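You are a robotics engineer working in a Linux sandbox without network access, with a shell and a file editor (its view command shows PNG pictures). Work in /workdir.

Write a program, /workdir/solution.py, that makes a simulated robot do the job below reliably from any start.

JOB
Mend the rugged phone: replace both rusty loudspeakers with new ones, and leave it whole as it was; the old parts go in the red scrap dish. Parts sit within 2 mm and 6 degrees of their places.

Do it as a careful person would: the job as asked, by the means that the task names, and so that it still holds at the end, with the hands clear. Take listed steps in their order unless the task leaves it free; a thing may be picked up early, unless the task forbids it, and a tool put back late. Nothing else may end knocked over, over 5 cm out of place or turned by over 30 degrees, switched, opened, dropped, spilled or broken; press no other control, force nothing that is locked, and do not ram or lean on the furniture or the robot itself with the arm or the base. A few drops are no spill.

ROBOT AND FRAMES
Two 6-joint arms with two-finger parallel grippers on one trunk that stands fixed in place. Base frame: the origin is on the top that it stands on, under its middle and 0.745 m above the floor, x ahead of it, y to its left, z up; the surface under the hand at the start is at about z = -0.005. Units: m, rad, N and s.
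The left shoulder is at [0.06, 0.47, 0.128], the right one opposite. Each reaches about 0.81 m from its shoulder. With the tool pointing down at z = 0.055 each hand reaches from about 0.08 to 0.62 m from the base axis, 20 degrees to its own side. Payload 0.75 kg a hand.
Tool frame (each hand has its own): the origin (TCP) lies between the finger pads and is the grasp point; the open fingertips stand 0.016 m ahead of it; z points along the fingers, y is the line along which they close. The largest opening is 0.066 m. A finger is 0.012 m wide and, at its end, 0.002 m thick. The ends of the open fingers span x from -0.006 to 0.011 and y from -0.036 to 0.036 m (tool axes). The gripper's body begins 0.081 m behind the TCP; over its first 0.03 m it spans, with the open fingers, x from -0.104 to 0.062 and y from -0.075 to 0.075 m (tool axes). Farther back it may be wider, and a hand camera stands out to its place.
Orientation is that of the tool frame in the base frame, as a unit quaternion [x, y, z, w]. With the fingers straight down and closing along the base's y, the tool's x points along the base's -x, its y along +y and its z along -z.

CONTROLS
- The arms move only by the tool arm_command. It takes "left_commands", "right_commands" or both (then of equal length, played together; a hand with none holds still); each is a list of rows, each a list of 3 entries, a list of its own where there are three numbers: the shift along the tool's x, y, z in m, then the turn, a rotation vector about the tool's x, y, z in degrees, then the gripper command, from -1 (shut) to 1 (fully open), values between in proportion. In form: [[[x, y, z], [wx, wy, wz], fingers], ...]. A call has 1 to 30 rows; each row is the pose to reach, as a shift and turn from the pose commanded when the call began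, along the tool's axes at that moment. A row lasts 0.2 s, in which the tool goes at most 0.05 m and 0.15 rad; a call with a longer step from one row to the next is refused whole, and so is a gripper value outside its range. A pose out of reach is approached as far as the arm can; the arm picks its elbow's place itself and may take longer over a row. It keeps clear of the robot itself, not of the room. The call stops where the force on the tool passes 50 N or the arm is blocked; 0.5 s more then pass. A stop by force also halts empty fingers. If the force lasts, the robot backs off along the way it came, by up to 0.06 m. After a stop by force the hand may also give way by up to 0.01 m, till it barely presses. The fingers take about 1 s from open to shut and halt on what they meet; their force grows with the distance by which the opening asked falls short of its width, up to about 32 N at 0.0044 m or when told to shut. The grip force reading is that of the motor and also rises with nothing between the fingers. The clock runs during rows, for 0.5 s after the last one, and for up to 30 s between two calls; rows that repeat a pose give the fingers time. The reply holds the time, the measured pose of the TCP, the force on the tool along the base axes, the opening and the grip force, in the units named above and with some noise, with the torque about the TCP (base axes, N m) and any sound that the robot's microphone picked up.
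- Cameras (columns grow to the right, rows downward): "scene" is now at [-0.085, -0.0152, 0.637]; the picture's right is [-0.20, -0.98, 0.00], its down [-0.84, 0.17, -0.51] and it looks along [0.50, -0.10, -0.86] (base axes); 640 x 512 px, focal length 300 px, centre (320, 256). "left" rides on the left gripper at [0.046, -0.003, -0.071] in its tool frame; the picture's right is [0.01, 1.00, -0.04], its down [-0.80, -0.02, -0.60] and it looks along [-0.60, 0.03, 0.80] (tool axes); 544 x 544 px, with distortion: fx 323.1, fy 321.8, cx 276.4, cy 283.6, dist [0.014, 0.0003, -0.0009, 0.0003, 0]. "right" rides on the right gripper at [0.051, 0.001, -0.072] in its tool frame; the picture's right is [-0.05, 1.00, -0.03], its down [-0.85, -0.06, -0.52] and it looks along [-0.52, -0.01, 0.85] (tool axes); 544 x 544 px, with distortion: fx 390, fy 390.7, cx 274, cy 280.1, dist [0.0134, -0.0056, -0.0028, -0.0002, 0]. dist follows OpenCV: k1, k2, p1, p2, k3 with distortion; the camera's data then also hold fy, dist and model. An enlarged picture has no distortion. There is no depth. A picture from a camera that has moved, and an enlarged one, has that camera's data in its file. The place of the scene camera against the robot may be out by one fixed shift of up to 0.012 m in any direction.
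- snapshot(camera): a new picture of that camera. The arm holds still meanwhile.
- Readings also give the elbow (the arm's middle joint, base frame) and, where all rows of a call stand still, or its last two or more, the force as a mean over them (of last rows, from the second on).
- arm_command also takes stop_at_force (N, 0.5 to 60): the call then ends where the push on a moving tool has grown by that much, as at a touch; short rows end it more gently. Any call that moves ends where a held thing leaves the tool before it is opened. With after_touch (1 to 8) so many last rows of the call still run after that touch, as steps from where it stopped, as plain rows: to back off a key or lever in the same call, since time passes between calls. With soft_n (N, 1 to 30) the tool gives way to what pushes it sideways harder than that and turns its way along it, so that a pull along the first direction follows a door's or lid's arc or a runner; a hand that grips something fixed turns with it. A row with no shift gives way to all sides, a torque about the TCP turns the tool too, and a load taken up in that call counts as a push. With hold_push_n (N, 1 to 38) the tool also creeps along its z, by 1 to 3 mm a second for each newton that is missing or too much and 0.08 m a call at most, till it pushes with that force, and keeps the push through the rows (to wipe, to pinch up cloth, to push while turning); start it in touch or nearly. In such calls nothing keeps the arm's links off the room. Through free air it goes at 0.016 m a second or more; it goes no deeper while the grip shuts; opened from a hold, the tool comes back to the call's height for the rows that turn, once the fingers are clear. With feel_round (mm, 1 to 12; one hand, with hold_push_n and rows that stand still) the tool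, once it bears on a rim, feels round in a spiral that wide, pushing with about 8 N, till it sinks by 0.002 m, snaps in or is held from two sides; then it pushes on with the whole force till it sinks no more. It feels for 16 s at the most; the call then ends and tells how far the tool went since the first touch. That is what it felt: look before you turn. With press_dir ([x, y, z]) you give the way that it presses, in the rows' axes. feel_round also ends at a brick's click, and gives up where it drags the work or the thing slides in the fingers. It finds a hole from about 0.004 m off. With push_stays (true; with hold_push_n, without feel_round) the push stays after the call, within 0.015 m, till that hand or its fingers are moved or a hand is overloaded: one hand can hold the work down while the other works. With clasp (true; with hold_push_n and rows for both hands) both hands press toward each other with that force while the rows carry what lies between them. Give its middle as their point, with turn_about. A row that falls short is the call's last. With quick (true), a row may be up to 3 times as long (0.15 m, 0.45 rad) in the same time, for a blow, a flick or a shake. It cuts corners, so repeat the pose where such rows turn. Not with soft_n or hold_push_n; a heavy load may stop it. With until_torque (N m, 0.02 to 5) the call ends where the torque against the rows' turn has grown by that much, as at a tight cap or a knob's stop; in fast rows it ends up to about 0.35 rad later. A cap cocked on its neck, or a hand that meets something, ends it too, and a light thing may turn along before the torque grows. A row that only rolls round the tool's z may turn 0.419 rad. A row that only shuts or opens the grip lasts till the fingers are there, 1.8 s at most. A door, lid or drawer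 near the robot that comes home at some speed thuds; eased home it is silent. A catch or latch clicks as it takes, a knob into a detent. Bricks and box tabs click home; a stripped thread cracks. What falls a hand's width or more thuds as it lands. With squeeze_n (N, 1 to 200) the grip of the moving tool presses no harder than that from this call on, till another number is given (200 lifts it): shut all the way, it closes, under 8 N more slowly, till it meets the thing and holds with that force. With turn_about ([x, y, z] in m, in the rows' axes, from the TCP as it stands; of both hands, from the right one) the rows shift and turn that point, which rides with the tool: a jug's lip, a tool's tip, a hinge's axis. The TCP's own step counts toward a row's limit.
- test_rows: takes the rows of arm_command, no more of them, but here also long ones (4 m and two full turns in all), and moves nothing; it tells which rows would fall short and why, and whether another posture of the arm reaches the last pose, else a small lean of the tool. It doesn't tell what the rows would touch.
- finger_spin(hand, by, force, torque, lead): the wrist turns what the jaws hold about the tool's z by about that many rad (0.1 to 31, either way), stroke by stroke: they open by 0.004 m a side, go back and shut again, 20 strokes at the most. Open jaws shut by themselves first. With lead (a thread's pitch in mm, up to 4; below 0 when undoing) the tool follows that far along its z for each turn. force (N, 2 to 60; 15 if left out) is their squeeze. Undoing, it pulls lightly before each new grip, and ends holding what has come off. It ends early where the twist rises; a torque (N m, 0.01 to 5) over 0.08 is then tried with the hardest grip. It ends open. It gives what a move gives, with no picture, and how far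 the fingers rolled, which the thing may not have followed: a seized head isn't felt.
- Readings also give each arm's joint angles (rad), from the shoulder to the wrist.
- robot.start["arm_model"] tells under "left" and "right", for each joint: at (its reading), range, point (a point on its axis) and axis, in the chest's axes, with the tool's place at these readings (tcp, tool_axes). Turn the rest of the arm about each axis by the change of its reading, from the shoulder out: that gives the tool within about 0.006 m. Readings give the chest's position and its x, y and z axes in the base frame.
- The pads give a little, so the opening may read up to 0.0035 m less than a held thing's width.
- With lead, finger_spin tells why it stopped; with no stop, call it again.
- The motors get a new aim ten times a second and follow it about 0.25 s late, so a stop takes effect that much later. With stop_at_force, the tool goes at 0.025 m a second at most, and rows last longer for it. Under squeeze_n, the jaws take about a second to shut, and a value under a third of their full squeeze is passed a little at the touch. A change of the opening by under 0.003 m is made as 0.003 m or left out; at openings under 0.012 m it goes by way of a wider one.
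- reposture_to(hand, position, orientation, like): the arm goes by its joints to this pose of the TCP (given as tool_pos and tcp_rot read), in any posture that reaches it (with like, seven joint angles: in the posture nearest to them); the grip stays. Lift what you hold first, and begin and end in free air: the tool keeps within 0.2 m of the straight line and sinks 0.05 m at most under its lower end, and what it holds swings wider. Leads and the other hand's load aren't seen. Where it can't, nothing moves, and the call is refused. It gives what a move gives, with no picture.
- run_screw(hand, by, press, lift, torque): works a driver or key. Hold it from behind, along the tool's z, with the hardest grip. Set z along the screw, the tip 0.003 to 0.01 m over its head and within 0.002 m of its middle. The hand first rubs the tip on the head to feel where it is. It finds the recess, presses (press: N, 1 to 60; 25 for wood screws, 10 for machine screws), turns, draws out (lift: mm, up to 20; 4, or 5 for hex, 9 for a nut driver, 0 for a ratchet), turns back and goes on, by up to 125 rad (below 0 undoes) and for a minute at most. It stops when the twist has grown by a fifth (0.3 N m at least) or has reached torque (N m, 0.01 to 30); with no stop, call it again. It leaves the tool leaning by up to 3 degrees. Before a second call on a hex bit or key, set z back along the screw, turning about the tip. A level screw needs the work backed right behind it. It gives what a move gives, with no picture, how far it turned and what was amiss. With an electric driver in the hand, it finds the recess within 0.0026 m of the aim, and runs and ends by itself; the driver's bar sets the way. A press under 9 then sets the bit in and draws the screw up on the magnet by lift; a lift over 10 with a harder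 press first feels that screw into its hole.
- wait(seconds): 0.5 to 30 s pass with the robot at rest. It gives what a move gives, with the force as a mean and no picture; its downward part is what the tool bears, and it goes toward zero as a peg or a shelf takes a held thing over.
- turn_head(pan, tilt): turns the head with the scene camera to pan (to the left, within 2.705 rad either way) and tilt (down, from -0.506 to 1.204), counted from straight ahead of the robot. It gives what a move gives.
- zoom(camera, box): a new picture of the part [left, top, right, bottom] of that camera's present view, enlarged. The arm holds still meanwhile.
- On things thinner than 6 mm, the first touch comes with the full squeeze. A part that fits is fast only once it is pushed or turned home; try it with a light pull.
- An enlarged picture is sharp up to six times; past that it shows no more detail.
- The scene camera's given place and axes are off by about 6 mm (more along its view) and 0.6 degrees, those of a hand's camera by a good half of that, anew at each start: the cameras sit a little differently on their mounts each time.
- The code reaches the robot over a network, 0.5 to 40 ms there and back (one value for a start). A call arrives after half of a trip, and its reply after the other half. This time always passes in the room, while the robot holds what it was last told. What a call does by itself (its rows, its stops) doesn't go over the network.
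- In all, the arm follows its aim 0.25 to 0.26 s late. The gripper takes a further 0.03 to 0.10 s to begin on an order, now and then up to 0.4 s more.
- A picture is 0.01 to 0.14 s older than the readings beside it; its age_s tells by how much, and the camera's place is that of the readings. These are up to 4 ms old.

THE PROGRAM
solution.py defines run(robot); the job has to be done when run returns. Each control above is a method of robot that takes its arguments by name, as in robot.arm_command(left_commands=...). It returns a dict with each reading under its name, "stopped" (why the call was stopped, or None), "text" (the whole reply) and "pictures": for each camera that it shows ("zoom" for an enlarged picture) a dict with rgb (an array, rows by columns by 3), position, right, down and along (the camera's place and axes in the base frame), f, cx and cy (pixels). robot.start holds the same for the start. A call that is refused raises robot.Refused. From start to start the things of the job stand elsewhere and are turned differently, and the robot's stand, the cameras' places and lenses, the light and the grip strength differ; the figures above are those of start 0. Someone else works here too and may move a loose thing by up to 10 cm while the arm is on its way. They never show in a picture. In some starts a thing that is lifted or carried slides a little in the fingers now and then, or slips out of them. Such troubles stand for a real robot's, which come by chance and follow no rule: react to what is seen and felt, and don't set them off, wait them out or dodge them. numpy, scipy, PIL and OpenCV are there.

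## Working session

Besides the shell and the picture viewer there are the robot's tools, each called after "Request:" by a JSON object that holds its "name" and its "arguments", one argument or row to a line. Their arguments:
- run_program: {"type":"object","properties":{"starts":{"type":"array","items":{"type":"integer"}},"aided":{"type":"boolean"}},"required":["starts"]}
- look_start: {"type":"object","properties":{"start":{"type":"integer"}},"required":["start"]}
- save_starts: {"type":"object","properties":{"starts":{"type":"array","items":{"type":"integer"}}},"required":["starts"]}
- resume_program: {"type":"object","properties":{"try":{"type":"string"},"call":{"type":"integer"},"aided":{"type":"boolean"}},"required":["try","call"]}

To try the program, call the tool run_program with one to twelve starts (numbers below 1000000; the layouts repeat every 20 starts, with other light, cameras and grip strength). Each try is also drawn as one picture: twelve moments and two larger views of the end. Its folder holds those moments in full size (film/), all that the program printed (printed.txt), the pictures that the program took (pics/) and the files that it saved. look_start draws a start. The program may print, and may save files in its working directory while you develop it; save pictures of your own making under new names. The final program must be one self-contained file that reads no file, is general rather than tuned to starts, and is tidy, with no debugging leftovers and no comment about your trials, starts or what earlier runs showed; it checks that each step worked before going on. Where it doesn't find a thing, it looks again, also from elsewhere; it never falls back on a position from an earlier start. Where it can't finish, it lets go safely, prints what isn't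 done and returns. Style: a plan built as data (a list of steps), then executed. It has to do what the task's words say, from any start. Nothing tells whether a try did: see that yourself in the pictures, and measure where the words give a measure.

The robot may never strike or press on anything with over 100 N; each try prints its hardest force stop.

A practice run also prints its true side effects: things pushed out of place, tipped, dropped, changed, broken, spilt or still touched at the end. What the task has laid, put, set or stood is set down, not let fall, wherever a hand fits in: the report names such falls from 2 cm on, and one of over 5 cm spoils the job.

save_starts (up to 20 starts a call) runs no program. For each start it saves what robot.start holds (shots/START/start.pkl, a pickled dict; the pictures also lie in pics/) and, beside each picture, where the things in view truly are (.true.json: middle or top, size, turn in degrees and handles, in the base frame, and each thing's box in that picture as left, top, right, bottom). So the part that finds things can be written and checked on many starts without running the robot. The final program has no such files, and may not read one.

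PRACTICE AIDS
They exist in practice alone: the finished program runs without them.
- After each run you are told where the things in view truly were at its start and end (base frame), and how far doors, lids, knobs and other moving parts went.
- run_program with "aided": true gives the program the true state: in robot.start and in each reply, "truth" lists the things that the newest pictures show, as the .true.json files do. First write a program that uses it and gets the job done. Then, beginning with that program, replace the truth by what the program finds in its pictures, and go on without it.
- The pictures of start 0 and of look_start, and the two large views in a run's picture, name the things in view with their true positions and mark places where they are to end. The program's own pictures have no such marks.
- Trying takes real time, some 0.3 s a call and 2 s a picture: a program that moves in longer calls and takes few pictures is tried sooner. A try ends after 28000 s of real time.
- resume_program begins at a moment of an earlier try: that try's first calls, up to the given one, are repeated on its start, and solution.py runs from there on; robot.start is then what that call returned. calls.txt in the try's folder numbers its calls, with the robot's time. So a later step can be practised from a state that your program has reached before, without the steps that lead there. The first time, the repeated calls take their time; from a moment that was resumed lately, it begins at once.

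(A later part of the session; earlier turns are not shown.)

```bash
cd /workdir && cat src/d_things.py src/e_arm.py
```

```text
class Thing:
    """What is known of one thing of the job.  Its first shape is that of it lying face up."""

    def __init__(self, name, *shapes):
        self.name, self.shapes, self.shape, self.scale = name, shapes, shapes[0], 1.0
        self.small = shapes[0].half[0] < 20
        self.pose = None  # as last measured, by whichever camera
        self.seen = None  # where the last search found it
        self.level = 0.0  # its foot over the mat, in millimetres
        self.misses = []  # the failed tries to pick it up, each as an arm and a heading

    def place(self, x=0, y=0, z=0, heading=0):
        """A place on the thing, in its own frame."""
        return nudge(*np.array([x, y, z]) * self.scale, about_z=heading)

    def grip(self, heading, lean, along=None):
        """Where the fingertips hold it.

        On a loudspeaker leaning ones keep forward, clear of the seat's brackets.
        The cover is held near its end, so that the hand camera sees past it.
        """
        x, z = (1.2 + lean / 12, self.shape.height / 2 + 0.8) if self.small else (-50, 4.5 + lean / 12)
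        return self.place(heading=heading) @ self.place(x if along is None else along, 0, z) @ stance(0, lean)

    def width(self, heading):
        return 2 * self.shape.half[0 if heading % 180 else 1] * self.scale * MM

    def corners(self, T, share=1.0):
        return apply(T, self.shape.block * share * self.scale * MM)

    def gap(self, points):
        """By how many millimetres points lie outside its outline, as it was last seen."""
        return (np.abs(apply(inverse(self.seen), points)[..., :2]) / MM - self.shape.half * self.scale).max(-1)

    def fit(self, view, start, reaches, tilt):
        shape = self.shape
        T, agreement = view.fit(start, lambda T, fine: shape.edges(T, self.scale, fine),
                                (10, 10, 15, tilt, tilt, 10), reaches, shape.least)
        if -T[:3, 2] @ T[:3, 3] < 0.3 * np.linalg.norm(T[:3, 3]):  # seen edge on, any line would do
            return T, 0
        return T, agreement * (self.likely(view, T) if shape.plain else 1)

    def likely(self, view, T):
        """How well a plain shape has its colour on top and all round, and an edge at each side."""
        shape, unit = self.shape, self.scale * MM
        edges, colour = shape.edges(T, self.scale, True), shape.faces[0].colour
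        top = (np.outer(np.linspace(-0.7, 0.7, 9), (shape.half[0], 1, 0)) + shape.height * UP) * unit
        ring = 0.9 * edges[:, :3] + 0.1 * shape.height / 2 * UP * unit
        sides = [view.agreement(T, edges[edges[:, 6:9] @ out > 0.7], 0) for out in SIDES]
        return (view.painted(apply(T, top), colour) * min(1, 1.2 * view.painted(apply(T, ring), colour))
                * np.sqrt(min(sides)))

    def measure(self, view, guess, span, headings=(-8, -4, 0, 4, 8), effort=40):
        """Its best pose in a view within span (mm) of a guess, and the share of agreeing edges.

        A poor fit is slid along and shaken, as the thing may lie aslant or half hidden.
        """
        guess = inverse(view.pose) @ guess
        starts = [guess]
        for position in np.outer((1, 0.93, 1.07), guess[:3, 3]):
            starts += view.spot(pose(guess[:3, :3], position), self.shape, self.scale, span * MM, headings)
        size, tilt = self.shapes[0].half[0], min(10, self.shape.tilt * span / 10)
        fits = [self.fit(view, start, reaches, tilt) for start in starts for reaches in (WIDE, NARROW)]
        sight, dice = guess[:3, 3] / np.linalg.norm(guess[:3, 3]), np.random.default_rng(0)

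        def merit(fit):
            T, agreement = fit
            stray = np.linalg.norm(np.cross(T[:3, 3], sight)) / (span * MM)
            return agreement * (T[:3, 2] @ guess[:3, 2] > 0.7) - 0.1 * stray ** 2

        T, agreement = max(fits, key=merit)
        if 0.3 < agreement < 0.9:
            fits += [self.fit(view, T @ nudge(x), WIDE, tilt) for x in range(-span, span + 1, 5)]
        for count in range(effort):
            T, agreement = max(fits, key=merit)
            if agreement > 0.95 - count / 100:
                break
            shake = dice.normal(size=6) * (size / 8, size / 8, 5, 1.5 * tilt, 1.5 * tilt, 80 / size)
            start = [T, guess, T, *starts][count % (len(starts) + 3)]
            fits.append(self.fit(view, start @ nudge(*shake), WIDE, tilt))
        T, agreement = max(fits, key=merit)
        return view.pose @ T, agreement

    def recognise(self, view, guess, span, headings, anyhow):
        """Like measure; a thing that may lie anyhow is tried in each of its shapes."""
        centre, results = raised(guess, self.shape.height / 2), []
        for self.shape in self.shapes if anyhow else [self.shape]:
            T, agreement = self.measure(view, raised(centre, -self.shape.height / 2), span, headings)
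            results.append((agreement * T[2, 2] - 0.2 * self.shape.plain, self.shape, T, agreement))
            if results[-1][0] > 0.8:
                break
        _, self.shape, T, agreement = max(results, key=lambda result: result[0])
        return T, agreement

    def candidates(self, view, middle, radius, shapes):
        """Its likely poses in some shapes, turned any way, within so many millimetres of a pose."""
        for shape in shapes:
            for T in view.spot(inverse(view.pose) @ middle, shape, self.scale, radius * MM,
                               range(0, 180 if shape.plain else 360, 10), 3):
                self.shape = shape
                if self.measure(view, view.pose @ T, 8, effort=10)[1] > 0.45:
                    yield view.pose @ T


# ---------------------------------------------------------------------- arms

TIP = nudge(4, 0, 16)  # the middle between the fingertips, in the tool's frame
WRIST = (0, 0, -0.216)  # the wrist's centre, from the fingertips
ARM_LENGTH, OPEN = 0.606, 0.066
BEARING = 16  # newtons that tell of a touch, whatever the friction in the joints
SAG = np.array([0, 45, 18, 20, 45, 0]) * 1e-3  # rad per metre of level lever
STICKING = np.array([6.5, 0, 7.3, 2.5, 2, 3.7]) * 1e-3  # rad
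STICKING_LOADED = np.array([0, 25, 0, 0, 0, 0]) * 1e-3  # rad per metre of level lever
STIFFNESS = np.array([43, 265, 227, 78, 37, 10.4])  # N m per rad
FINGER = np.array([(5, 0, 0), (-5, 0, 0), (5, 1.5, 0), (17, 28.6, -60), (-25.5, 5.5, -60),
                   (-25.5, 40, -60)]) * MM  # its corners, from its tip


def open_finger_edges():
    y, edges = OPEN / 2 / MM, []
    for k in (-1, 1):
        edges += [straight((5.02, k * y, 0), (-5.02, k * y, 0), (0, -k, 0), DARK, 10),
                  straight((-5.02, k * y, 0), (-11.18, k * (y + 1.64), -18), (0, -k, 0), DARK, 10),
                  straight((5.02, k * (y + 1.47), 0), (8.6, k * (y + 9.59), -18), (1, 0, 0), DARK, 10)]
    return np.vstack(edges) * np.r_[[MM] * 3, [1] * 9]


class Link:
    """Passes calls to the robot; keeps the newest readings and what was heard."""

    def __init__(self, robot):
        self.robot, self.readings, self.heard = robot, robot.start, ""

    def call(self, control, **arguments):
        try:
            reply = getattr(self.robot, control)(**arguments)
        except self.robot.Refused as refusal:
            raise Setback(f"{control} was refused: {refusal}")
        if "left_tool_pos" in reply:
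            self.readings = reply
        self.heard += "".join(line for line in reply["text"].splitlines() if line.startswith("heard"))
        return reply


class Chain:
    """The kinematics of one arm, up to its fingertips."""

    def __init__(self, model, chest):
        self.used = np.linalg.norm(model["axis"], axis=1) > 0.5
        self.zero, self.limits, axes, points = (np.array(model[key], float)[self.used]
                                                for key in ("at", "range", "axis", "point"))
        self.axes, self.points = axes / np.linalg.norm(axes, axis=1)[:, None], points + chest
        self.end = pose(turn(turn_vector(np.transpose(model["tool_axes"]))),
                        np.add(model["tcp"], chest)) @ TIP
        self.shoulder = np.r_[self.points[0, :2], self.points[1, 2]]

    def forward(self, joints):
        """The pose of the fingertips and its Jacobian."""
        T, axes, points = np.eye(4), [], []
        for axis, point, angle in zip(self.axes, self.points, joints - self.zero):
            axes.append(T[:3, :3] @ axis)
            points.append(apply(T, point))
            rotation = turn(axis * angle)
            T = T @ pose(rotation, point - rotation @ point)
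        T = T @ self.end
        return T, np.hstack([np.cross(axes, T[:3, 3] - points), axes]).T

    def solve(self, goal, joints):
        for _ in range(40):
            T, jacobian = self.forward(joints)
            error = np.r_[goal[:3, 3] - T[:3, 3], turn_vector(goal[:3, :3] @ T[:3, :3].T)]
            if np.abs(error).max() < 1e-6:
                break
            step = np.linalg.solve(jacobian.T @ jacobian + 1e-6 * np.eye(6), jacobian.T @ error)
            joints = joints + step / max(1, np.abs(step).max() / 0.4)
        return joints

    def slack(self, joints):
        """How far each joint sags below its command, and how far it trails it by friction."""
        levers = self.forward(joints)[1][2]
        return SAG * levers, STICKING + STICKING_LOADED * np.abs(levers)

    def order(self, joints, direction=0):
        """The command that takes the joints to these angles when they turn this way."""
        sag, sticking = self.slack(joints)
        return joints + sag + sticking * np.clip(direction, -1, 1)

    def twist(self, T):
        """How far the hand is turned out of the arm's plane, in rad."""
        out = apply(T, WRIST) - self.shoulder
        return np.angle(complex(*out[:2]) / complex(*-T[:2, 0]))

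    def posture(self, T):
        """The joints for a pose, with the elbow up and the wrist not wound round."""
        out = apply(T, WRIST) - self.shoulder
        start = apply(self.end, WRIST) - self.shoulder
        swing = np.angle(complex(*out[:2]) / complex(*start[:2])) * self.axes[0, 2]
        joints = np.array([self.zero[0] + swing, 0.2, 1.6, 0, 1.3, 0])
        now, jacobian = self.forward(joints)
        joints[5] = (self.twist(now) - self.twist(T)) * np.sign(jacobian[5, 5])
        joints = self.solve(T, joints)
        if (np.abs(difference(self.forward(joints)[0], T)).max() > 1
                or (joints < self.limits[:, 0]).any() or (joints > self.limits[:, 1]).any()):
            raise Setback("a pose is out of reach")
        return joints

    def strain(self, T):
        """How awkward it is to work at a pose and just above it."""
        out = apply(T, WRIST) - self.shoulder
        stretch, twist = np.linalg.norm(out + 0.04 * UP), abs(np.degrees(self.twist(T)))
        if not 0.2 < stretch < 0.58 or twist > 158:
            return np.inf
        level = np.hypot(*out[:2])
        slope = np.arctan2(out[2], level) - np.arccos(np.linalg.norm(out) / ARM_LENGTH)
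        bend = T[:3, 2] @ np.r_[np.sin(slope) * out[:2] / level, -np.cos(slope)]
        if bend < 0.4:  # a nearly straight wrist cannot be steered
            return np.inf
        return (twist / 110) ** 4 + (max(0, stretch - 0.545) / 0.02) ** 2 + 5 * (1 + T[2, 2])


class Arm:
    """One arm with its hand and camera.  Its poses are those of the fingertips, as read."""

    def __init__(self, link, side):
        self.link, self.side = link, side
        self.chain = Chain(link.readings["arm_model"][side], link.readings["chest position"])
        self.home = nudge(260, self.chain.shoulder[1] / MM, 110) @ stance()
        self.aim = self.chain.forward(self.chain.order(self.joints()))[0]  # the commanded pose
        self.opening = OPEN
        self.mount = None  # the fingertips in the camera's frame
        self.load = None  # the held thing
        self.grip, self.hold = None, None  # the fingertips in its frame, as meant and as measured
        self.mat, self.slant = 0.0, np.eye(3)  # the mat's height and tilt as this arm reads them

    def read(self, name):
        return np.array(self.link.readings[f"{self.side}_{name}"])

    def joints(self):
        """The joint angles, sharpened by the finer reading of the tool's position."""
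        joints = self.read("joint angles")[self.chain.used]
        T, jacobian = self.chain.forward(joints)
        return joints + np.linalg.pinv(jacobian[:3]) @ (self.read("tool_pos") - apply(T, -TIP[:3, 3]))

    def tip(self):
        return self.chain.forward(self.joints())[0]

    def command(self, rows):
        reply = self.link.call("arm_command", **{f"{self.side}_commands": [
            [list(row[:3] * MM), list(row[3:]), 2 * self.opening / OPEN - 1] for row in rows]})
        self.aim = self.aim @ inverse(TIP) @ nudge(*rows[-1]) @ TIP
        if reply["stopped"]:
            self.aim = self.tip()
            raise Setback(reply["stopped"])

    def send(self, path):
        """Command the poses of a list of joint angles."""
        poses, last = [], self.aim
        for T in (self.chain.forward(joints)[0] for joints in path):
            step = difference(last, T)
            parts = 1 + int(max(np.linalg.norm(step[:3]) / 42, np.linalg.norm(step[3:]) / 7.5))
            poses += [last @ nudge(*step * (k + 1) / parts) for k in range(parts)]
            last = T
        grain = np.r_[[0.1] * 3, [np.degrees(1e-3)] * 3]
        for first in range(0, len(poses), 22):
            self.command([np.round(difference(self.aim @ inverse(TIP), T @ inverse(TIP)) / grain) * grain
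                          for T in poses[first:first + 22]])

    def learn(self, before):
        """Judge the commanded pose anew from where a free move has ended; give the correction."""
        joints = self.joints()
        command, (sag, sticking) = self.chain.solve(self.aim, joints), self.chain.slack(joints)
        ahead, moved = command - joints - sag, joints - before
        friction = np.where(np.abs(moved) > 1e-3, np.sign(moved) * sticking,
                            np.clip(ahead, -0.8 * sticking, 0.8 * sticking))
        aim = self.chain.forward(command - np.repeat([0.5, 0.25], 3) * (ahead - friction))[0]
        correction, self.aim = aim @ inverse(self.aim), aim
        return correction

    def move(self, goal, step=30):
        """Take the fingertips along a straight line, step millimetres a row."""
        start, first, last = self.tip(), self.joints(), self.chain.posture(goal)
        count = 1 + int(max(np.linalg.norm(difference(start, goal)[:3]) / step,
                            np.abs(last - first).max() / 0.11))
        way = [first]
        for share in np.arange(1, count + 1) / count:
            joints = first + share * (last - first)
            for _ in range(5):
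                T, jacobian = self.chain.forward(joints)
                joints[:3] += np.linalg.solve(jacobian[:3, :3], (start + share * (goal - start) - T)[:3, 3])
            way.append(joints)
        path = [self.chain.order(joints, change / 3e-3 * count)
                for joints, change in zip(way[1:], np.diff(way, axis=0))]
        self.send(path + path[-1:])
        self.learn(first if np.abs(last - first).max() < 0.2 else way[-2])

    def settle(self, goal, within, height):
        """Creep up to a pose, to within so many millimetres across and in height.

        The wrist, which sticks least, makes the small corrections.
        """
        learnt = np.eye(4)
        for _ in range(12):
            joints = self.joints()
            T, jacobian = self.chain.forward(joints)
            shift, rotation = (goal - T)[:3, 3], turn_vector(goal[:3, :3] @ T[:3, :3].T)
            shift[2] *= abs(shift[2]) > height * MM
            coarse = shift[2] or np.linalg.norm(shift) > 3 * MM or np.hypot(*rotation[:2]) > 0.025
            if not coarse and np.linalg.norm(shift) < within * MM and abs(rotation[2]) < 0.014 * within:
                return True
            if self.read("ft_force")[2] > BEARING:
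                break
            change = np.linalg.solve(jacobian, np.r_[shift, rotation]) * bool(coarse)
            change[:3] *= np.abs(change[:3]) > (2e-3, 6e-4, 1.5e-3)
            wanted = np.r_[shift, rotation] - jacobian[:, :3] @ change[:3]
            change[3:] = np.linalg.solve(jacobian[[0, 1, 5], 3:], wanted[[0, 1, 5]])
            self.send([self.chain.order(joints + 0.8 * change, change / np.repeat([1e-4, 2e-3], 3))])
            learnt = self.learn(joints) @ learnt
        self.aim = inverse(learnt) @ self.aim
        return False

    def lower(self, depth, step=2.0):
        """Go down in small steps until the hand or its load bears on something."""
        start, joints = self.tip(), self.joints()
        heights = [start[2, 3]]
        for drop in np.arange(step, depth, step):
            goal = self.chain.solve(raised(start, -drop), joints)
            self.send([self.chain.order(goal, (goal - joints) / 5e-4)])
            joints, force = goal, self.read("ft_force")[2]
            heights.append(self.tip()[2, 3])
            stalled = len(heights) > 3 and heights[-3] - heights[-1] < step * MM
            if force > BEARING or (stalled and force > 6):
                return
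        raise Setback("nothing was felt under the hand")

    def strained(self, joints, force):
        """The command that makes the hand, held at these joints, exert a force."""
        jacobian = self.chain.forward(joints)[1]
        change = np.linalg.solve(jacobian, np.r_[force, 0, 0, 0])
        return self.chain.order(joints, change / 0.2) + jacobian[:3].T @ force / STIFFNESS

    def press(self, newtons, until=lambda: False):
        """Press down ever harder, up to a force or until something has happened."""
        joints = self.joints()
        for force in np.arange(6, newtons + 20, 4):
            if self.read("ft_force")[2] > newtons or until():
                break
            self.send([self.strained(joints, -force * UP)] * 2)

    def rock(self, newtons, until):
        """Press down while pushing to each side in turn, which centres a jammed fit."""
        joints, axes = self.joints(), levelled(self.tip())[:3, :3]
        for side in SIDES[[0, 2, 1, 3]]:
            if not until():
                self.send([self.strained(joints, newtons * (0.35 * axes @ side - UP))] * 2)

    def slide(self, goal):
        """Bearing down lightly, push ever harder toward a pose until the hand has nearly got there."""
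        joints, start = self.joints(), self.tip()
        way = (goal - start)[:3, 3] * (1, 1, 0) / distance(goal, start)
        for force in np.arange(1, 7):
            self.send([self.strained(joints, force * way - 3 * UP)] * 2)
            shift = (self.tip() - start)[:3, 3]
            if shift @ way > 0.7 * distance(goal, start) or shift[2] < -1.5 * MM:
                break

    def relax(self):
        self.send([self.chain.order(self.joints())] * 2)

    def fingers(self, opening):
        if opening != self.opening:
            self.opening = opening
            self.command([np.zeros(6)])

    def holds(self):
        return self.load is not None and self.read("width") > 0.006

    def holds_true(self):
        """Whether the load sits so in the hand that it can be put in its seat."""
        error = np.abs(difference(self.grip, self.hold))
        return (not self.load.shape.plain and abs(self.hold[1, 1]) > 0.9
                and (error < (4, 4, 2.5, 8, 14, 8)).all())

    def release(self, opening=OPEN):
        self.relax()
        self.load = None
        self.fingers(opening)

    def rise(self, millimetres, step=6):
        self.move(raised(self.tip(), millimetres), step)

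    def travel(self, goal, height=70):
        """Go to a pose, crossing at least so many millimetres over the mat."""
        missing = lambda T: max(0, height + (self.mat - T[2, 3]) / MM)
        for _ in range(3):
            if missing(self.tip()) > 3:
                self.rise(missing(self.tip()), 15)
        self.move(raised(goal, missing(goal)))
        if missing(goal) > 3:
            self.move(goal, 15)

    def parked(self):
        return np.abs(difference(self.home, self.tip())).max() < 15

    def park(self):
        if not self.parked():
            self.travel(self.home)

    def snapshot(self):
        return View(self.link.call("snapshot", camera=self.side)["pictures"][self.side])

    def calibrate(self):
        """Find the open fingertips in the hand camera's picture; tell whether that worked."""
        view, edges = self.snapshot(), open_finger_edges()
        guess = inverse(view.pose) @ self.tip()
        fits = [view.fit(guess @ nudge(*shift), lambda T, fine: edges, (30, 30, 30, 0.35, 0.35, 0.35),
                         (20, 14, 9, 5, 3, 2, 2)) for shift in product((-7, 0, 7), (-7, 0, 7), (-4, 4))]
        self.mount, agreement = max(fits, key=lambda fit: fit[1])
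        return agreement > 0.85

    def look(self):
        """A view from the hand without its fingers and load; the load's seat is measured anew."""
        view, tip = self.snapshot(), self.tip()
        view.pose = tip @ inverse(self.mount)
        for side in (-1, 1):
            view.hide(apply(tip, (FINGER + (0, self.read("width") / 2, 0)) * (1, side, 1)))
        if self.load and not self.load.shape.plain:
            T, agreement = self.load.measure(view, tip @ inverse(self.hold), 8)
            if agreement < 0.55:
                raise Setback(f"the {self.load.name} does not sit well in the hand")
            self.hold = inverse(T) @ tip
        if self.load:
            view.hide(self.load.corners(tip @ inverse(self.hold)))
        return view

    def peer(self, T):
        """A view of the bench round a pose, from high over it."""
        out = complex(*(T[:3, 3] - self.chain.shoulder)[:2])
        foot = nudge(*self.chain.shoulder[:2] / MM, about_z=np.angle(out, deg=True))
        self.travel(foot @ nudge(np.clip(abs(out) / MM - 40, 220, 470), 0, 130) @ stance())
        view = self.look()
        self.park()
        return view

    def locate(self, thing, view=None, widely=False):
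        """Measure a thing with the hand camera, in this arm's readings."""
        span, headings = (35, range(-16, 17, 4)) if widely else (10, range(-8, 9, 4))
        T, agreement = thing.recognise(view or self.look(), thing.pose, span, headings, widely)
        if agreement < (SURE if thing.small else 0.6):
            thing.shape = thing.shapes[0]
            raise Setback(f"the {thing.name} is not where it was")
        thing.pose, self.mat = T, T[2, 3] - thing.level * MM
        if T[2, 2] > 0.99 and not thing.shape.plain:
            self.slant = T[:3, :3] @ levelled(T)[:3, :3].T

    def upright(self, T):
        """A level pose as this arm would read it."""
        return pose(self.slant @ levelled(T)[:3, :3], T[:3, 3])

    def onto(self, thing, place, above=0):
        """The fingertips over a place on a thing; they do not follow a small one that lies aslant."""
        base = self.upright(thing.pose) if thing.small else thing.pose
        return raised(pose((base @ place)[:3, :3], (thing.pose @ place)[:3, 3]), above)

    def hover(self, thing, place, above=45, height=70):
        """Stand off from a place on a thing, with that place in view, and measure the thing."""
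        thing.pose = self.upright(thing.seen)
        thing.pose[2, 3] = self.mat + thing.level * MM
        goal = thing.pose @ place
        back = goal @ nudge(12, 0, above / goal[2, 2])
        self.travel(pose(back[:3, :3], np.r_[back[:2, 3], goal[2, 3] + above * MM]), height)
        self.locate(thing, widely=True)

    def align(self, thing, place, within, above=0):
        """Bring the fingertips to a place on a thing, by eye; each new try allows more play."""
        self.move(self.onto(thing, place, above + 1), 6)
        for play in (0, 0.5, 1, 1.5):
            across, height = within + play, within + play / 3
            if not self.settle(self.onto(thing, place, above), 0.7 * across, 0.8 * height):
                self.relax()
                self.rise(3)
            self.locate(thing)
            error = np.abs(difference(self.onto(thing, place, above), self.tip()))
            if (error < (across, across, height, 4, 4, 4)).all():
                return
        raise Setback(f"the hand does not come to rest at the {thing.name}")

    def grasp(self, thing, heading, lean, along=None):
        """Close the fingers on a thing, across a heading in its frame."""
        thing.misses.append((self, heading))
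        self.fingers(OPEN)
        self.hover(thing, thing.grip(heading, lean, along))
        opening = min(OPEN, thing.width(heading) + 0.010)
        self.fingers(opening)
        self.move(self.onto(thing, thing.grip(heading, lean, along), 22), 15)
        self.locate(thing)
        self.grip, width = thing.grip(heading, lean, along), thing.width(heading)
        self.align(thing, self.grip, (opening - width) / MM / 4, thing.shape.height)
        self.align(thing, self.grip, 1)
        self.hold = inverse(thing.pose) @ self.tip()
        self.fingers(0)
        if not 0.88 < self.read("width") / width < 1.05:
            self.fingers(opening)
            raise Setback(f"the fingers missed the {thing.name}")
        self.load, thing.misses = thing, []
```

```bash
cd /workdir && cat src/f_scene.py; sed -n 1,260p src/g_job.py
```

```text
# -------------------------------------------------------------- scene camera

class Scene:
    """Finds things and free room on the bench, with the arms out of the way."""

    MIDDLE = nudge(280, 70)

    def __init__(self, link):
        self.link, self.overview = link, None
        link.call("turn_head", pan=0.05, tilt=1.1)

    def refresh(self):
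        self.overview = View(self.link.call("snapshot", camera="scene")["pictures"]["scene"])

    def close_up(self, T, radius, others):
        """An enlarged view of so many millimetres round a pose, without some other things."""
        point = apply(inverse(self.overview.pose), T[:3, 3])
        size = np.array(self.overview.clear.shape[::-1])
        half = np.minimum(radius * MM * self.overview.focal[0] / point[2] * size / size[1], size / 2)
        middle = np.clip(self.overview.project(point), half, size - half)
        box = np.r_[middle - half, middle + half].tolist()
        view = View(self.link.call("zoom", camera="scene", box=box)["pictures"]["zoom"])
        for other in others:
            view.hide(other.corners(other.seen))
        return view

    def sightings(self, thing, others):
        """Close-ups with a likely pose of a thing: where it was, ever farther off, and then toppled."""
        near = thing.shape.half[0] * 0.7 + 60
        areas = [(nudge(x, y), 130) for y, x in product((-110, 110, -330, 330), (170, 390))]
        if thing.pose is not None:
            yield self.close_up(thing.pose, near, others), levelled(thing.pose)
            areas.append((nudge(*thing.pose[:2, 3] / MM), 90))
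            areas.sort(key=lambda area: distance(area[0], thing.pose))
        views = []
        for middle, radius in areas if thing.small else [(self.MIDDLE, 450)]:
            views.append((self.close_up(middle, radius, others), middle, radius))
            for guess in thing.candidates(*views[-1], thing.shapes[:1]):
                yield self.close_up(guess, near, others), guess
        for view in views:
            for guess in thing.candidates(*view, thing.shapes[1:]):
                yield self.close_up(guess, near, others), guess

    def ground(self, T, level):
        """Slide a pose along the line of sight to a height; also give the ratio of distances."""
        eye = self.overview.pose[:3, 3]
        ratio = (level * MM - eye[2]) / (T[2, 3] - eye[2])
        return levelled(pose(T[:3, :3], eye + ratio * (T[:3, 3] - eye))), ratio

    def room(self, things):
        """A function that tells for points how many millimetres of plain top lie round them."""
        cell, half = 2.5, np.array([110, 240])
        plan, shown = self.overview.plan(inverse(self.overview.pose) @ self.MIDDLE, half, cell * MM)
        shade = np.log(cv2.GaussianBlur(plan, (0, 0), 1) + 20)
        steps = np.linalg.norm(np.gradient(shade, axis=(0, 1)), axis=(0, 3))
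        plain = (shown & (steps < 0.05) & (plan.max(2) > 0.5 * np.median(plan))).astype(np.uint8)
        cells = lambda points: np.round(apply(inverse(self.MIDDLE), points)[..., :2] / MM / cell
                                        + half).astype(np.int32)
        for thing in things:
            cv2.fillConvexPoly(plain, cv2.convexHull(cells(thing.corners(thing.seen))), 0)
        plain[[0, -1]] = plain[:, [0, -1]] = 0
        clearance = cv2.distanceTransform(plain, cv2.DIST_L2, 5).T * cell
        return lambda points: clearance[tuple(np.clip(cells(points), 0, 2 * half).T)]


# ------------------------------------------------------------------- the job

SEATS = ((-47, 0, SEAT_Z, 0), (21, 0, SEAT_Z, 180))  # the contacts face the battery between them
PAD_GIVE = 0.001
LEANS = (0, 8, 16, 24, 32)
PULLING = ((30, 15), (24, 5), (16, -10))  # leans and places on the cover that leave the other hand room
TIPPING = (-35, 47)  # the hand's lean before and after it tips a loudspeaker over
TRIES = 14

Way = namedtuple("Way", "strain arm grip goal")  # grip: heading and lean; goal: an index


class Job:
    """The steps of the repair.  Each looks first, and returns True once its aim is met."""

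    def __init__(self, robot):
        self.link = Link(robot)
        self.arms = [Arm(self.link, side) for side in ("left", "right")]
        self.scene = None
        self.phone, self.cover = Thing("phone", PHONE), Thing("cover", COVER)
        self.dish = Thing("scrap dish", DISH)
        self.rusty = [Thing("rusty loudspeaker", RUSTY, *toppled(RUST, BROWN)) for _ in range(2)]
        self.new = [Thing("new loudspeaker", NEW, *toppled(BLACK, NOT_BLUE)) for _ in range(2)]
        self.parts = [self.phone, self.cover, *self.rusty, *self.new]
        self.sized = False  # the parts' size has been felt
        self.pressed = set()

    def latched(self):
        """Whether the cover is fast: it pops as it comes off, and snaps as it goes home."""
        return self.link.heard.rfind("snap") >= self.link.heard.rfind("pop")

    def holder_of(self, thing):
        return next((arm for arm in self.arms if arm.load is thing), None)

    # Finding things

    def resize(self, scale):
        for part in self.parts:
            part.scale = scale

    def survey(self, *things):
        """Clear the view, and find things that are needed."""
        for arm in self.arms:
            arm.park()
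        self.scene.refresh()
        for thing in things:
            if not self.find(thing):
                raise Setback(f"the {thing.name} is nowhere to be seen")

    def find(self, thing):
        """Look for a thing unless it is in a hand; tell whether its place is known."""
        if self.holder_of(thing):
            return True
        best, found, shape = SURE, None, thing.shapes[0]
        for view, guess in self.sightings(thing):
            T, agreement = thing.recognise(view, guess, 35, range(-30, 31, 6), thing.shape.plain)
            if agreement > best and abs(T[2, 3]) < 0.12:
                best, found, shape = agreement, T, thing.shape
                if best > 0.85 or not shape.plain:
                    break
        thing.seen, thing.shape = None, shape
        if found is not None:
            self.note(thing, found)
        return found is not None

    def sightings(self, thing):
        """Views with a likely pose of a thing: from the scene camera, then from the hands."""
        name = "cover" if thing is self.phone else thing.name
        others = [other for other in self.others(thing) if other.name == name]
        yield from self.scene.sightings(thing, others)
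        middle = Scene.MIDDLE if thing.pose is None else nudge(*thing.pose[:2, 3] / MM)
        for arm in self.arms:
            view = arm.peer(middle)
            for other in others:
                view.hide(other.corners(other.seen, 2.2 if other.small else 1))
            for guess in thing.candidates(view, middle, 120, thing.shapes):
                yield view, guess

    def note(self, thing, T):
        """Keep a pose that was found, at the height of what the thing lies on."""
        phone = self.phone
        if thing is self.dish:
            thing.seen, ratio = self.scene.ground(T, 0)
            thing.scale *= ratio
        elif thing is phone:
            thing.seen = self.scene.ground(T, 0)[0]
        elif thing is self.cover and self.latched():
            thing.level = SEAT_Z * thing.scale
            thing.seen, ratio = self.scene.ground(T, thing.level)
            phone.pose = phone.seen = raised(thing.seen, -thing.level)
            if not self.sized:
                self.resize(thing.scale * ratio)
        else:
            for half, level in ((COVER.half, SEAT_Z), (PHONE.half, 12), (np.inf, 2)):
                thing.level = level * thing.scale
                thing.seen = self.scene.ground(T, thing.level)[0]
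                if (np.abs(difference(phone.seen, thing.seen)[:2]) < half * thing.scale).all():
                    break
        thing.pose = thing.seen

    def others(self, thing):
        return [other for other in self.parts + [self.dish] if other.seen is not None and other is not thing]

    def relay_places(self, thing):
        """Free poses, at one spot that both arms reach."""
        room, needed = self.scene.room(self.others(thing)), 38 + thing.shapes[0].half[0]

        def cost(T):
            reach = max(np.linalg.norm((T[:3, 3] - arm.chain.shoulder)[:2]) for arm in self.arms)
            return (max(0, needed - room(T[:3, 3])) + max(0, reach - 0.53) * 400
                    + max(0, 0.19 - np.hypot(*T[:2, 3])) * 400 + distance(T, self.phone.seen) * 30)

        spot = min((nudge(x, y) for x, y in product(range(150, 360, 5), range(-90, 91, 5))), key=cost)
        return [spot @ nudge(about_z=heading) for heading in range(0, 360, 20)]

    def side_place(self, arm, extent=(-40, 40), leans=()):
        """A pose for the load on the arm's own side, with room so far along it and for these leans."""
        room, side = self.scene.room(self.others(arm.load)), np.sign(arm.chain.shoulder[1])
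        spine = np.outer(np.linspace(*extent, 9), (MM, 0, 0))
        grips = [arm.grip] + [stance(0, lean) for lean in leans]

        def cost(T):
            needed = 62 + max(0, T[0, 3] / MM - 330)  # the leaflet stands at the back
            return (max(0, needed - room(apply(T, spine)).min()) + distance(T, self.phone.seen) * 30
                    + 3 * max(arm.chain.strain(T @ grip) for grip in grips))

        foot = nudge(*arm.chain.shoulder[:2] / MM)
        return min((foot @ nudge(about_z=-side * bearing) @ nudge(reach, about_z=heading)
                    for bearing, reach, heading
                    in product(range(0, 70, 3), range(200, 350, 15), range(0, 360, 20))), key=cost)

    # Carrying

    def crowding(self, thing, start, heading):
        """By how many millimetres other things are in the way of the fingers."""
        half = thing.width(heading) / 2 + 0.008
        fingers = apply(start @ nudge(about_z=heading), list(product((-0.005, 0.005), (-half, half), [0])))
        return sum(np.clip(7 - other.gap(fingers).min(), 0, 14) for other in self.others(thing)
                   if other.gap(start[:3, 3]) > 0)

    def easiest(self, thing, start, goals):
        """The Way to take a thing from a pose, or else from the hand it is in, to one of some goals."""
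        carrier, ways = self.holder_of(thing), []
        if start is None:
            ways = [Way(carrier.chain.strain(goal @ carrier.grip), carrier, None, k)
                    for k, goal in enumerate(goals)]
        else:
            loose = thing.small and thing.level < SEAT_Z * thing.scale
            for heading, lean in product((0, 180, 90, 270) if loose else (0, 180), LEANS):
                grip, bother = thing.grip(heading, lean), self.crowding(thing, start, heading)
                for arm in self.arms:
                    strain = (arm.chain.strain(start @ grip) + bother + 5 * bool(heading % 180)
                              + 3 * thing.misses.count((arm, heading)))
                    ways += [Way(strain + arm.chain.strain(goal @ grip), arm, (heading, lean), k)
                             for k, goal in enumerate(goals)]
        return min(ways, key=lambda way: way.strain)

    def fetch(self, thing, target, places):
        """Get a thing into a hand that can take it to one of these places on the target.

        Gives that place; or None, if the thing was only laid down on the way.
        """
        goals, carrier = [target.seen @ place for place in places], self.holder_of(thing)
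        if carrier and target is self.phone and thing.shape.plain:
            return self.turn_face_up(carrier)
        start = None if carrier else thing.seen
        way, stop = self.easiest(thing, start, goals), None
        if carrier and target is self.phone and not carrier.holds_true():
            way = way._replace(strain=np.inf)
        for relay in self.relay_places(thing) if thing.small or not carrier else [self.side_place(carrier)]:
            first = self.easiest(thing, start, [relay])
            strain = (20 if carrier else 2.5) + first.strain + self.easiest(thing, relay, goals).strain
            if strain < way.strain:
                way, stop = first._replace(strain=strain), relay
        if way.strain == np.inf:
            raise Setback(f"the {thing.name} or its place is out of reach")
        if not carrier:
            self.pick_up(way.arm, thing, *way.grip)
        if stop is not None:
            return self.lay_down(way.arm, stop)
        return places[way.goal] if carrier else self.fetch(thing, target, places)

    def pick_up(self, arm, thing, heading, lean):
        arm.grasp(thing, heading, lean)
        self.pressed.discard(thing)
        thing.seen = None
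        arm.rise(12, 3)
        if not arm.holds():
            raise Setback(f"the {thing.name} slipped out of the fingers")
        arm.look()

    def crossing(self, arm, goal):
        """How high the fingertips must be to carry their load to a pose."""
        way = np.linspace(arm.tip()[:3, 3], goal[:3, 3], 30)
        over_phone = self.phone.gap(way).min() < 30 + 2 * arm.load.shapes[0].half[0]
        return (48 if over_phone else 30) + (0 if arm.load.small else 12) + arm.grip[2, 3] / MM

    def lay_down(self, arm, place):
        """Carry the load to a free place on the bench and set it down."""
        place = arm.upright(place)
        place[2, 3] = arm.mat
        goal = raised(place @ arm.grip, 14)
        arm.travel(goal, self.crossing(arm, goal))
        self.set_down(arm)

    def set_down(self, arm):
        thing = arm.load
        arm.lower(60)
        thing.pose = arm.tip() @ inverse(arm.hold)
        arm.release(min(OPEN, arm.read("width") + 0.012))
        arm.rise(20)

    def turn_face_up(self, arm):
        """Take a toppled loudspeaker to a free place, and tip it over until its grille is on top."""
        speaker, place = arm.load, self.side_place(arm, (-80, 110), TIPPING)
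        self.lay_down(arm, place)
        for _ in range(3):
            self.survey(speaker)
            heading = 180 if abs(difference(place, speaker.seen)[5]) > 90 else 0
            arm.fingers(OPEN)
            arm.hover(speaker, speaker.grip(heading, 0))
            if not speaker.shape.plain:
                break
            lean = TIPPING[0] if speaker.shape.height < 10 else -8  # from its side it falls over sooner
            self.pick_up(arm, speaker, heading, lean)
            arm.move(raised(arm.tip(), 8) @ nudge(about_y=lean - TIPPING[1]))
            self.set_down(arm)
            speaker.pose = place

    # Steps

    def get_ready(self):
        """Look at the bench, and find each hand's fingertips in its camera."""
        self.scene = Scene(self.link)
        for arm in self.arms:
            arm.fingers(OPEN)
            for heading in (0, -30, 30):
                arm.travel(arm.home @ nudge(20, -70 * np.sign(arm.home[1, 3]), about_z=heading))
                if arm.calibrate():
                    break
            else:
                raise Setback(f"the {arm.side} fingers are not clear in their camera")
        self.survey(self.cover, self.dish, *self.new)
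        return True

    def open_phone(self):
        """Pull the cover off and lay it aside."""
        phone, cover = self.phone, self.cover
        self.survey(cover)
        arm = self.holder_of(cover)
        if not arm and not self.latched() and distance(cover.seen, phone.seen) > 0.11:
            self.survey(phone)
            for speaker, seat in zip(self.rusty, SEATS):
                speaker.pose = speaker.seen = phone.seen @ phone.place(*seat)
            return True
        arm = arm or self.pull_off_cover()
        self.lay_down(arm, self.side_place(arm))
        return False

    def pull_off_cover(self):
```

```bash
cd /workdir && sed -n 261,500p src/g_job.py; cat dev/tail.py; cat tr
```

```text
        """Lift the cover, with the other hand holding the phone down if need be; give the arm."""
        cover = self.cover

        def cost(way):
            arm, heading, (lean, along) = way
            return (arm.chain.strain(cover.seen @ cover.grip(heading, lean, along)) - along / 20
                    + distance(arm.home, cover.seen @ cover.place(heading=heading) @ cover.place(-JAW_X)) * 20)

        arm, heading, grip = min(product(self.arms, (0, 180), PULLING), key=cost)
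        arm.grasp(cover, heading, *grip)
        if not self.pull(arm, 5):
            helper = self.arms[arm is self.arms[0]]
            self.pin(helper, heading + 180)
            if not self.pull(arm, 44):
                raise Setback("the cover does not come off")
            self.unpin(helper)
        cover.seen = None
        arm.rise(20, 4)
        if arm.holds():
            self.resize((arm.read("width") + PAD_GIVE) / (2 * COVER.half[1] * MM))
            self.sized = True
        arm.look()
        return arm

    def pull(self, arm, newtons):
        """Pull upward ever harder until the cover is heard to come free."""
        joints, height = arm.joints(), arm.tip()[2, 3]
        for force in np.arange(1, newtons + 1, 2):
            if not self.latched() or arm.tip()[2, 3] > height + 0.006:
                break
            arm.send([arm.strained(joints, force * UP)] * 2)
        if self.latched():
            arm.send([arm.chain.order(joints)] * 2)
        return not self.latched()

    def pin(self, arm, heading):
        """Hold the phone down by a jaw of its holder, leaning away from the other hand."""
        cover = self.cover
        top = cover.place(heading=heading) @ cover.place(-JAW_X, 0, JAW_Z - SEAT_Z)
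        jaw = min((top @ stance(swing, 30, swing + roll) for swing, roll in product((0, -25, 25), (-45, 45))),
                  key=lambda place: arm.chain.strain(cover.seen @ place) + 2 * abs(place[1, 2]))
        arm.fingers(OPEN)
        arm.hover(cover, jaw, 50)
        arm.align(cover, jaw, 2, above=8)
        arm.fingers(0)
        arm.lower(18)
        arm.press(20)

    def unpin(self, arm):
        arm.relax()
        arm.rise(6)
        arm.move(arm.tip() @ nudge(20, 0, -70))
        arm.park()

    def next_of(self, speakers, done, goal):
        """The loudspeaker to deal with next: one that is in a hand, or the nearest to a goal."""
        loose = [speaker for speaker in speakers if speaker not in done]
        if not loose:
            raise Setback("a loudspeaker is nowhere to be seen")
        return min(loose, key=lambda speaker: 0 if self.holder_of(speaker) else distance(speaker.seen, goal))

    def scrap(self, count):
        """Take a rusty loudspeaker to the dish, until so many lie in it."""
        dish = self.dish
        self.survey(self.phone, dish)
        speakers = list(filter(self.find, self.rusty))
        scrapped = [speaker for speaker in speakers
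                    if speaker.seen is not None and dish.gap(speaker.seen[:3, 3]) < -10]
        if len(scrapped) >= count:
            return True
        speaker = self.next_of(speakers, scrapped, dish.seen)
        places = [dish.place(heading=heading) @ dish.place(x, 0, 3)
                  for heading, x in product(range(0, 360, 90), (-17, 17))]
        for other in scrapped:
            gaps = [distance(dish.seen @ place, other.seen) for place in places]
            places = [place for place, gap in zip(places, gaps) if gap > max(gaps) - MM]
        place = self.fetch(speaker, dish, places)
        if place is not None:
            arm = self.holder_of(speaker)
            mat = arm.mat
            arm.hover(dish, place @ arm.grip, 32, self.crossing(arm, dish.seen))
            goal = dish.pose @ place
            goal[2, 3] = mat + 0.016
            arm.move(goal @ arm.grip, 8)
            self.set_down(arm)
        return False

    def fit_speaker(self, count):
        """Put a new loudspeaker in a free seat and press it home, until so many are fitted."""
        phone = self.phone
        self.survey(phone)
        speakers = list(filter(self.find, self.new))
        fitted = {seat: speaker for seat, speaker in product(SEATS, self.pressed.intersection(speakers))
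                  if (self.seat_error(speaker, phone.place(*seat))[[0, 1, 5]] < (3.5, 3.5, 6)).all()}
        if len(fitted) >= count:
            return True
        seat = phone.place(*next(seat for seat in SEATS if seat not in fitted))
        self.mount(self.next_of(speakers, fitted.values(), phone.seen @ seat), seat, 14)
        return False

    def close_phone(self):
        """Put the cover back and press it until it snaps home."""
        self.survey(self.cover)
        if self.latched():
            return True
        self.survey(self.phone)
        self.mount(self.cover, self.phone.place(z=SEAT_Z), 40)
        return False

    def seat_error(self, thing, seat):
        return np.abs(difference(self.phone.pose @ seat, thing.pose))

    def mount(self, thing, seat, newtons):
        """Bring a thing one stage nearer to being fast in its seat."""
        if self.fetch(thing, self.phone, [seat]) is not None:
            arm = self.holder_of(thing)
            aside = 0 if thing.small else -55 * np.sign(self.phone.seen[0, 1])  # the cover hides the phone
            arm.hover(self.phone, seat @ nudge(y=aside) @ arm.hold, 24, self.crossing(arm, self.phone.seen))
            self.insert(arm, seat)
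            self.press_home(arm, thing, seat, newtons)

    def insert(self, arm, seat):
        """Lower the load into its seat from just over it, until it is seen to be down."""
        phone, thing = self.phone, arm.load
        seated = (1.5, 1.5, 1.4, 3, 5, 4) if thing.small else (1.2, 0.9, 2.3, 2, 2, 0.8)

        def over(height):
            return phone.pose @ raised(seat, height) @ arm.hold

        for aside in (0,) if thing.small else (0.3, 0):
            arm.move(pose(position=aside * (arm.tip() - over(12))[:3, 3]) @ over(12), 8)
            arm.locate(phone)
        for _ in range(4):
            arm.move(over(4.5), 3)
            for _ in range(3):
                arm.settle(over(4.5), 0.45, 1.1)
                arm.locate(phone)
                if distance(over(4.5), arm.tip()) < 0.7 * MM:
                    break
            arm.lower(20, 1.5)
            for _ in range(4):
                arm.locate(phone)
                thing.pose, thing.level = arm.tip() @ inverse(arm.hold), seat[2, 3] / MM
                if (self.seat_error(thing, seat) < seated).all() or self.latched():
                    return arm.release(min(OPEN, arm.read("width") + 0.010))
                arm.slide(over(0))
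            arm.relax()
            arm.rise(3)
        raise Setback(f"the {thing.name} does not go into its seat")

    def press_home(self, arm, thing, seat, newtons):
        """Press on a seated thing with the shut fingers, and see that it sits right."""
        heading = 0 if arm.grip[0, 0] < 0 else 180
        tops = [thing.place(z=thing.shape.height) @ stance(heading, lean) for lean in LEANS]
        arm.rise(16)
        arm.fingers(OPEN)
        arm.align(thing, min(tops, key=lambda top: arm.chain.strain(thing.pose @ top)), 2.5, above=6)
        arm.fingers(0)
        arm.lower(18)
        arm.press(newtons, until=self.latched)
        if thing is self.cover:
            arm.rock(32, until=self.latched)
        arm.relax()
        arm.rise(12)
        arm.fingers(OPEN)
        if not (self.sits_right(arm, thing, seat) if thing.small else self.latched()):
            raise Setback(f"the {thing.name} does not sit right")
        self.pressed.add(thing)

    def sits_right(self, arm, speaker, seat):
        view = arm.look()
        arm.locate(speaker, view)
        view.hide(speaker.corners(speaker.pose))
        arm.locate(self.phone, view)
        return (self.seat_error(speaker, seat) < (1.5, 1.5, 1, 3.5, 6, 4)).all()

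    # Setbacks

    def recover(self):
        """Take the strain off the arms and lift the hands clear."""
        for arm in self.arms:
            if arm.load and not arm.holds():
                arm.load.pose, arm.load = arm.tip() @ inverse(arm.hold), None
            elif arm.load is self.cover and self.latched():
                arm.release()
        for arm in self.arms:
            if not arm.parked():
                arm.relax()
                arm.rise(10)

    def stand_down(self, arm):
        """Set down what a hand still holds, and take the hand away."""
        if arm.load:
            self.lay_down(arm, self.side_place(arm))
        arm.park()


def attempt(action, *arguments):
    """Give what an action gives, or tell of its setback and give None."""
    try:
        return action(*arguments)
    except Setback as setback:
        print(f"Setback: {setback}.")
        return None


def run(robot):
    job = Job(robot)
    plan = [
        ("find the phone, the dish and the new loudspeakers", job.get_ready),
        ("take the cover off", job.open_phone),
        ("put the first rusty loudspeaker in the dish", job.scrap, 1),
        ("put the second rusty loudspeaker in the dish", job.scrap, 2),
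        ("fit the first new loudspeaker", job.fit_speaker, 1),
        ("fit the second new loudspeaker", job.fit_speaker, 2),
        ("put the cover back", job.close_phone),
    ]
    for number, (_, step, *arguments) in enumerate(plan):
        for _ in range(TRIES):
            done = attempt(step, *arguments)
            if done:
                break
            if done is None:
                attempt(job.recover)
        else:
            for arm in job.arms:
                attempt(job.stand_down, arm)
            print("Not done: " + "; ".join(entry[0] for entry in plan[number:]) + ".")
            return
    print("The phone is mended.")


# ---- dev logging
import pickle, traceback, time as _time
np.set_printoptions(precision=1,suppress=True,linewidth=250)
_LOG=[]; _TR=[]; _state={'setbacks':0}
def _tr(*a): _TR.append(f'{len(_LOG)-1} '+' '.join(str(x) for x in a))
def _slim(r):
    d={k:v for k,v in r.items() if k!='pictures'}
    d['pictures']={c:{**{k:v for k,v in p.items() if k!='rgb'},'jpg':cv2.imencode('.jpg',np.ascontiguousarray(p['rgb'][...,::-1]),[1,96,cv2.IMWRITE_JPEG_SAMPLING_FACTOR,0x111111])[1]} for c,p in r['pictures'].items()}
    return d
_call=Link.call
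def _c(self,control,**kw):
    r=_call(self,control,**kw); _LOG.append((control,kw,_slim(r)))
    ex=[l for l in r['text'].split('\n') if l.startswith('heard') or 'short' in l]
    if ex or r['stopped']: _tr('!!',ex,r['stopped'] or '')
    return r
Link.call=_c
_vi=View.__init__
def _v(self,p): _vi(self,p); self.idx=len(_LOG)-1
View.__init__=_v
_MEAS=[]; _m=Thing.measure
def _mm(self,view,guess,span,*a,**kw):
    T,q=_m(self,view,guess,span,*a,**kw); sh=[k for k,v in globals().items() if v is self.shapes[0]][0]+str(self.shapes.index(self.shape) or '')
    _MEAS.append(dict(idx=view.idx,shape=sh,scale=self.scale,cam=view.pose.copy(),guess=guess.copy(),T=T.copy(),q=q,span=span,a=a,kw=kw,clear=np.packbits(view.clear)))
    _tr('    '+'mc'['effort' in kw]+'%d'%(len(_MEAS)-1),_LOG[view.idx][1].get('camera'),sh,round(q,2),difference(guess,T)); return T,q
Thing.measure=_mm
def _wrap(cls,name,post=None,pre=False):
    f=getattr(cls,name)
    def g(self,*a,**kw):
        n=len(_LOG)
        if pre: _tr('==' if pre==2 else '-',name,*[getattr(x,'side',None) or getattr(x,'name',None) or (x if np.isscalar(x) else '') for x in a])
        r=f(self,*a,**kw)
        if post: _tr('  ',name,post(self,n,r,*a))
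        return r
    setattr(cls,name,g)
def _zf(s,n,r,*a): return ' '.join(f"{l[2][s.side+'_tool_pos'][2]*1e3:.1f}/{l[2][s.side+'_ft_force'][2]:.0f}" for l in _LOG[n:])
STEPS='get_ready open_phone scrap fit_speaker close_phone'.split()
for n_ in STEPS: _wrap(Job,n_,pre=2)
for n_ in 'pick_up lay_down insert press_home pin turn_face_up'.split(): _wrap(Job,n_,pre=1)
_wrap(Arm,'lower',_zf); _wrap(Arm,'press',_zf); _wrap(Arm,'slide',_zf); _wrap(Arm,'peer',pre=1); _wrap(Job,'pull',lambda s,n,r,a,f:f'{r} '+_zf(a,n,r))
_wrap(Arm,'settle',lambda s,n,r,g,*a:f'{len(_LOG)-n} {(s.tip()-g)[:3,3]*1e3} {difference(g,s.tip())[3:]}')
_wrap(Arm,'grasp',lambda s,n,r,t,h,l,*a:f"w {s.read('width')} of {2*t.shape.half[1]*t.scale:.1f} hold {difference(s.grip,s.hold)} head {h} lean {l} q {s.joints()}")
_wrap(Arm,'calibrate',lambda s,n,r:f'{r} {s.mount[:3,3]*1e3}')
_wrap(Job,'resize',lambda s,n,r,k:round(float(k),4))
_wrap(Job,'seat_error',lambda s,n,r,t,seat:difference(s.phone.pose@seat,t.pose))
class _Abort(BaseException): pass
_si=Setback.__init__
def _s(self,*a):
    _si(self,*a); _tr('SETBACK',*a); _state['setbacks']+=1
    if _state['setbacks']>MAX_SETBACKS: _tr([f.name for f in traceback.extract_stack(limit=9) if f.name!='g']); raise _Abort()
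Setback.__init__=_s
import io
_STATES={}; RESUME=None; experiment=None
class _P(pickle.Pickler):
    def persistent_id(self,o):
        if isinstance(o,Shape) and not o.plain: return [k for k,v in globals().items() if v is o][0]
        if isinstance(o,type) and globals().get(o.__name__) is o: return o.__name__
        if o is _state.get('robot'): return 'robot'
        if isinstance(o,View): return 'none'
class _U(pickle.Unpickler):
    def persistent_load(self,k): return _state['robot'] if k=='robot' else globals().get(k)
def _keep(name):
    f=getattr(Job,name)
    def g(self,*a):
        if _state.get('skip'):
            if _state['skip'][0]!=(name,a): return True
            old=_U(io.BytesIO(_state.pop('skip')[1])).load()
            for o,n in [(old,self)]+list(zip(old.arms,self.arms))+list(zip(old.parts+[old.dish],self.parts+[self.dish])):
                for k,v in n.__dict__.items(): o.__dict__.setdefault(k,v)
            self.__dict__=old.__dict__
            if experiment: experiment(self); raise _Done()
        self.link.readings={k:v for k,v in self.link.readings.items() if k!='pictures'}
        b=io.BytesIO(); _P(b).dump(self); _STATES[len(_LOG)-1]=((name,a),b.getvalue())
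        return f(self,*a)
    setattr(Job,name,g)
for n_ in STEPS: _keep(n_)
class _Done(BaseException): pass
_run=run
def run(robot):
    _state['robot']=robot
    if RESUME:
        S=pickle.load(open(f'/workdir/runs/{RESUME[0]}/states.pkl','rb')); _state['skip']=S[RESUME[1]]
        robot.start.update({**S['start'],**robot.start}); _LOG.extend([('old',{},{'pictures':{}})]*RESUME[1])
    _STATES['start']={k:v for k,v in robot.start.items() if k!='pictures'}
    _LOG.append(('start',{},_slim(robot.start)))
    try: _run(robot)
    except _Abort: print('aborted')
    except _Done: pass
    finally:
        for n,o in (('log',_LOG),('meas',_MEAS),('states',_STATES)): pickle.dump(o,open(n+'.pkl','wb'))
        open('trace.txt','w').write('\n'.join(_TR)+'\n')
#!/bin/bash
# tr RUN START [from-pattern] : compact trace
f=$(ls -d /workdir/runs/$(printf %03d $1)_start$2)/trace.txt
sed -n "/${3:-.}/,\$p" $f | sed 's/ bias .*//; s/  */ /g; s/\[ /[/; s/-0\. /0 /g; s/0\. /0 /g' | cut -c1-${W:-170}
```

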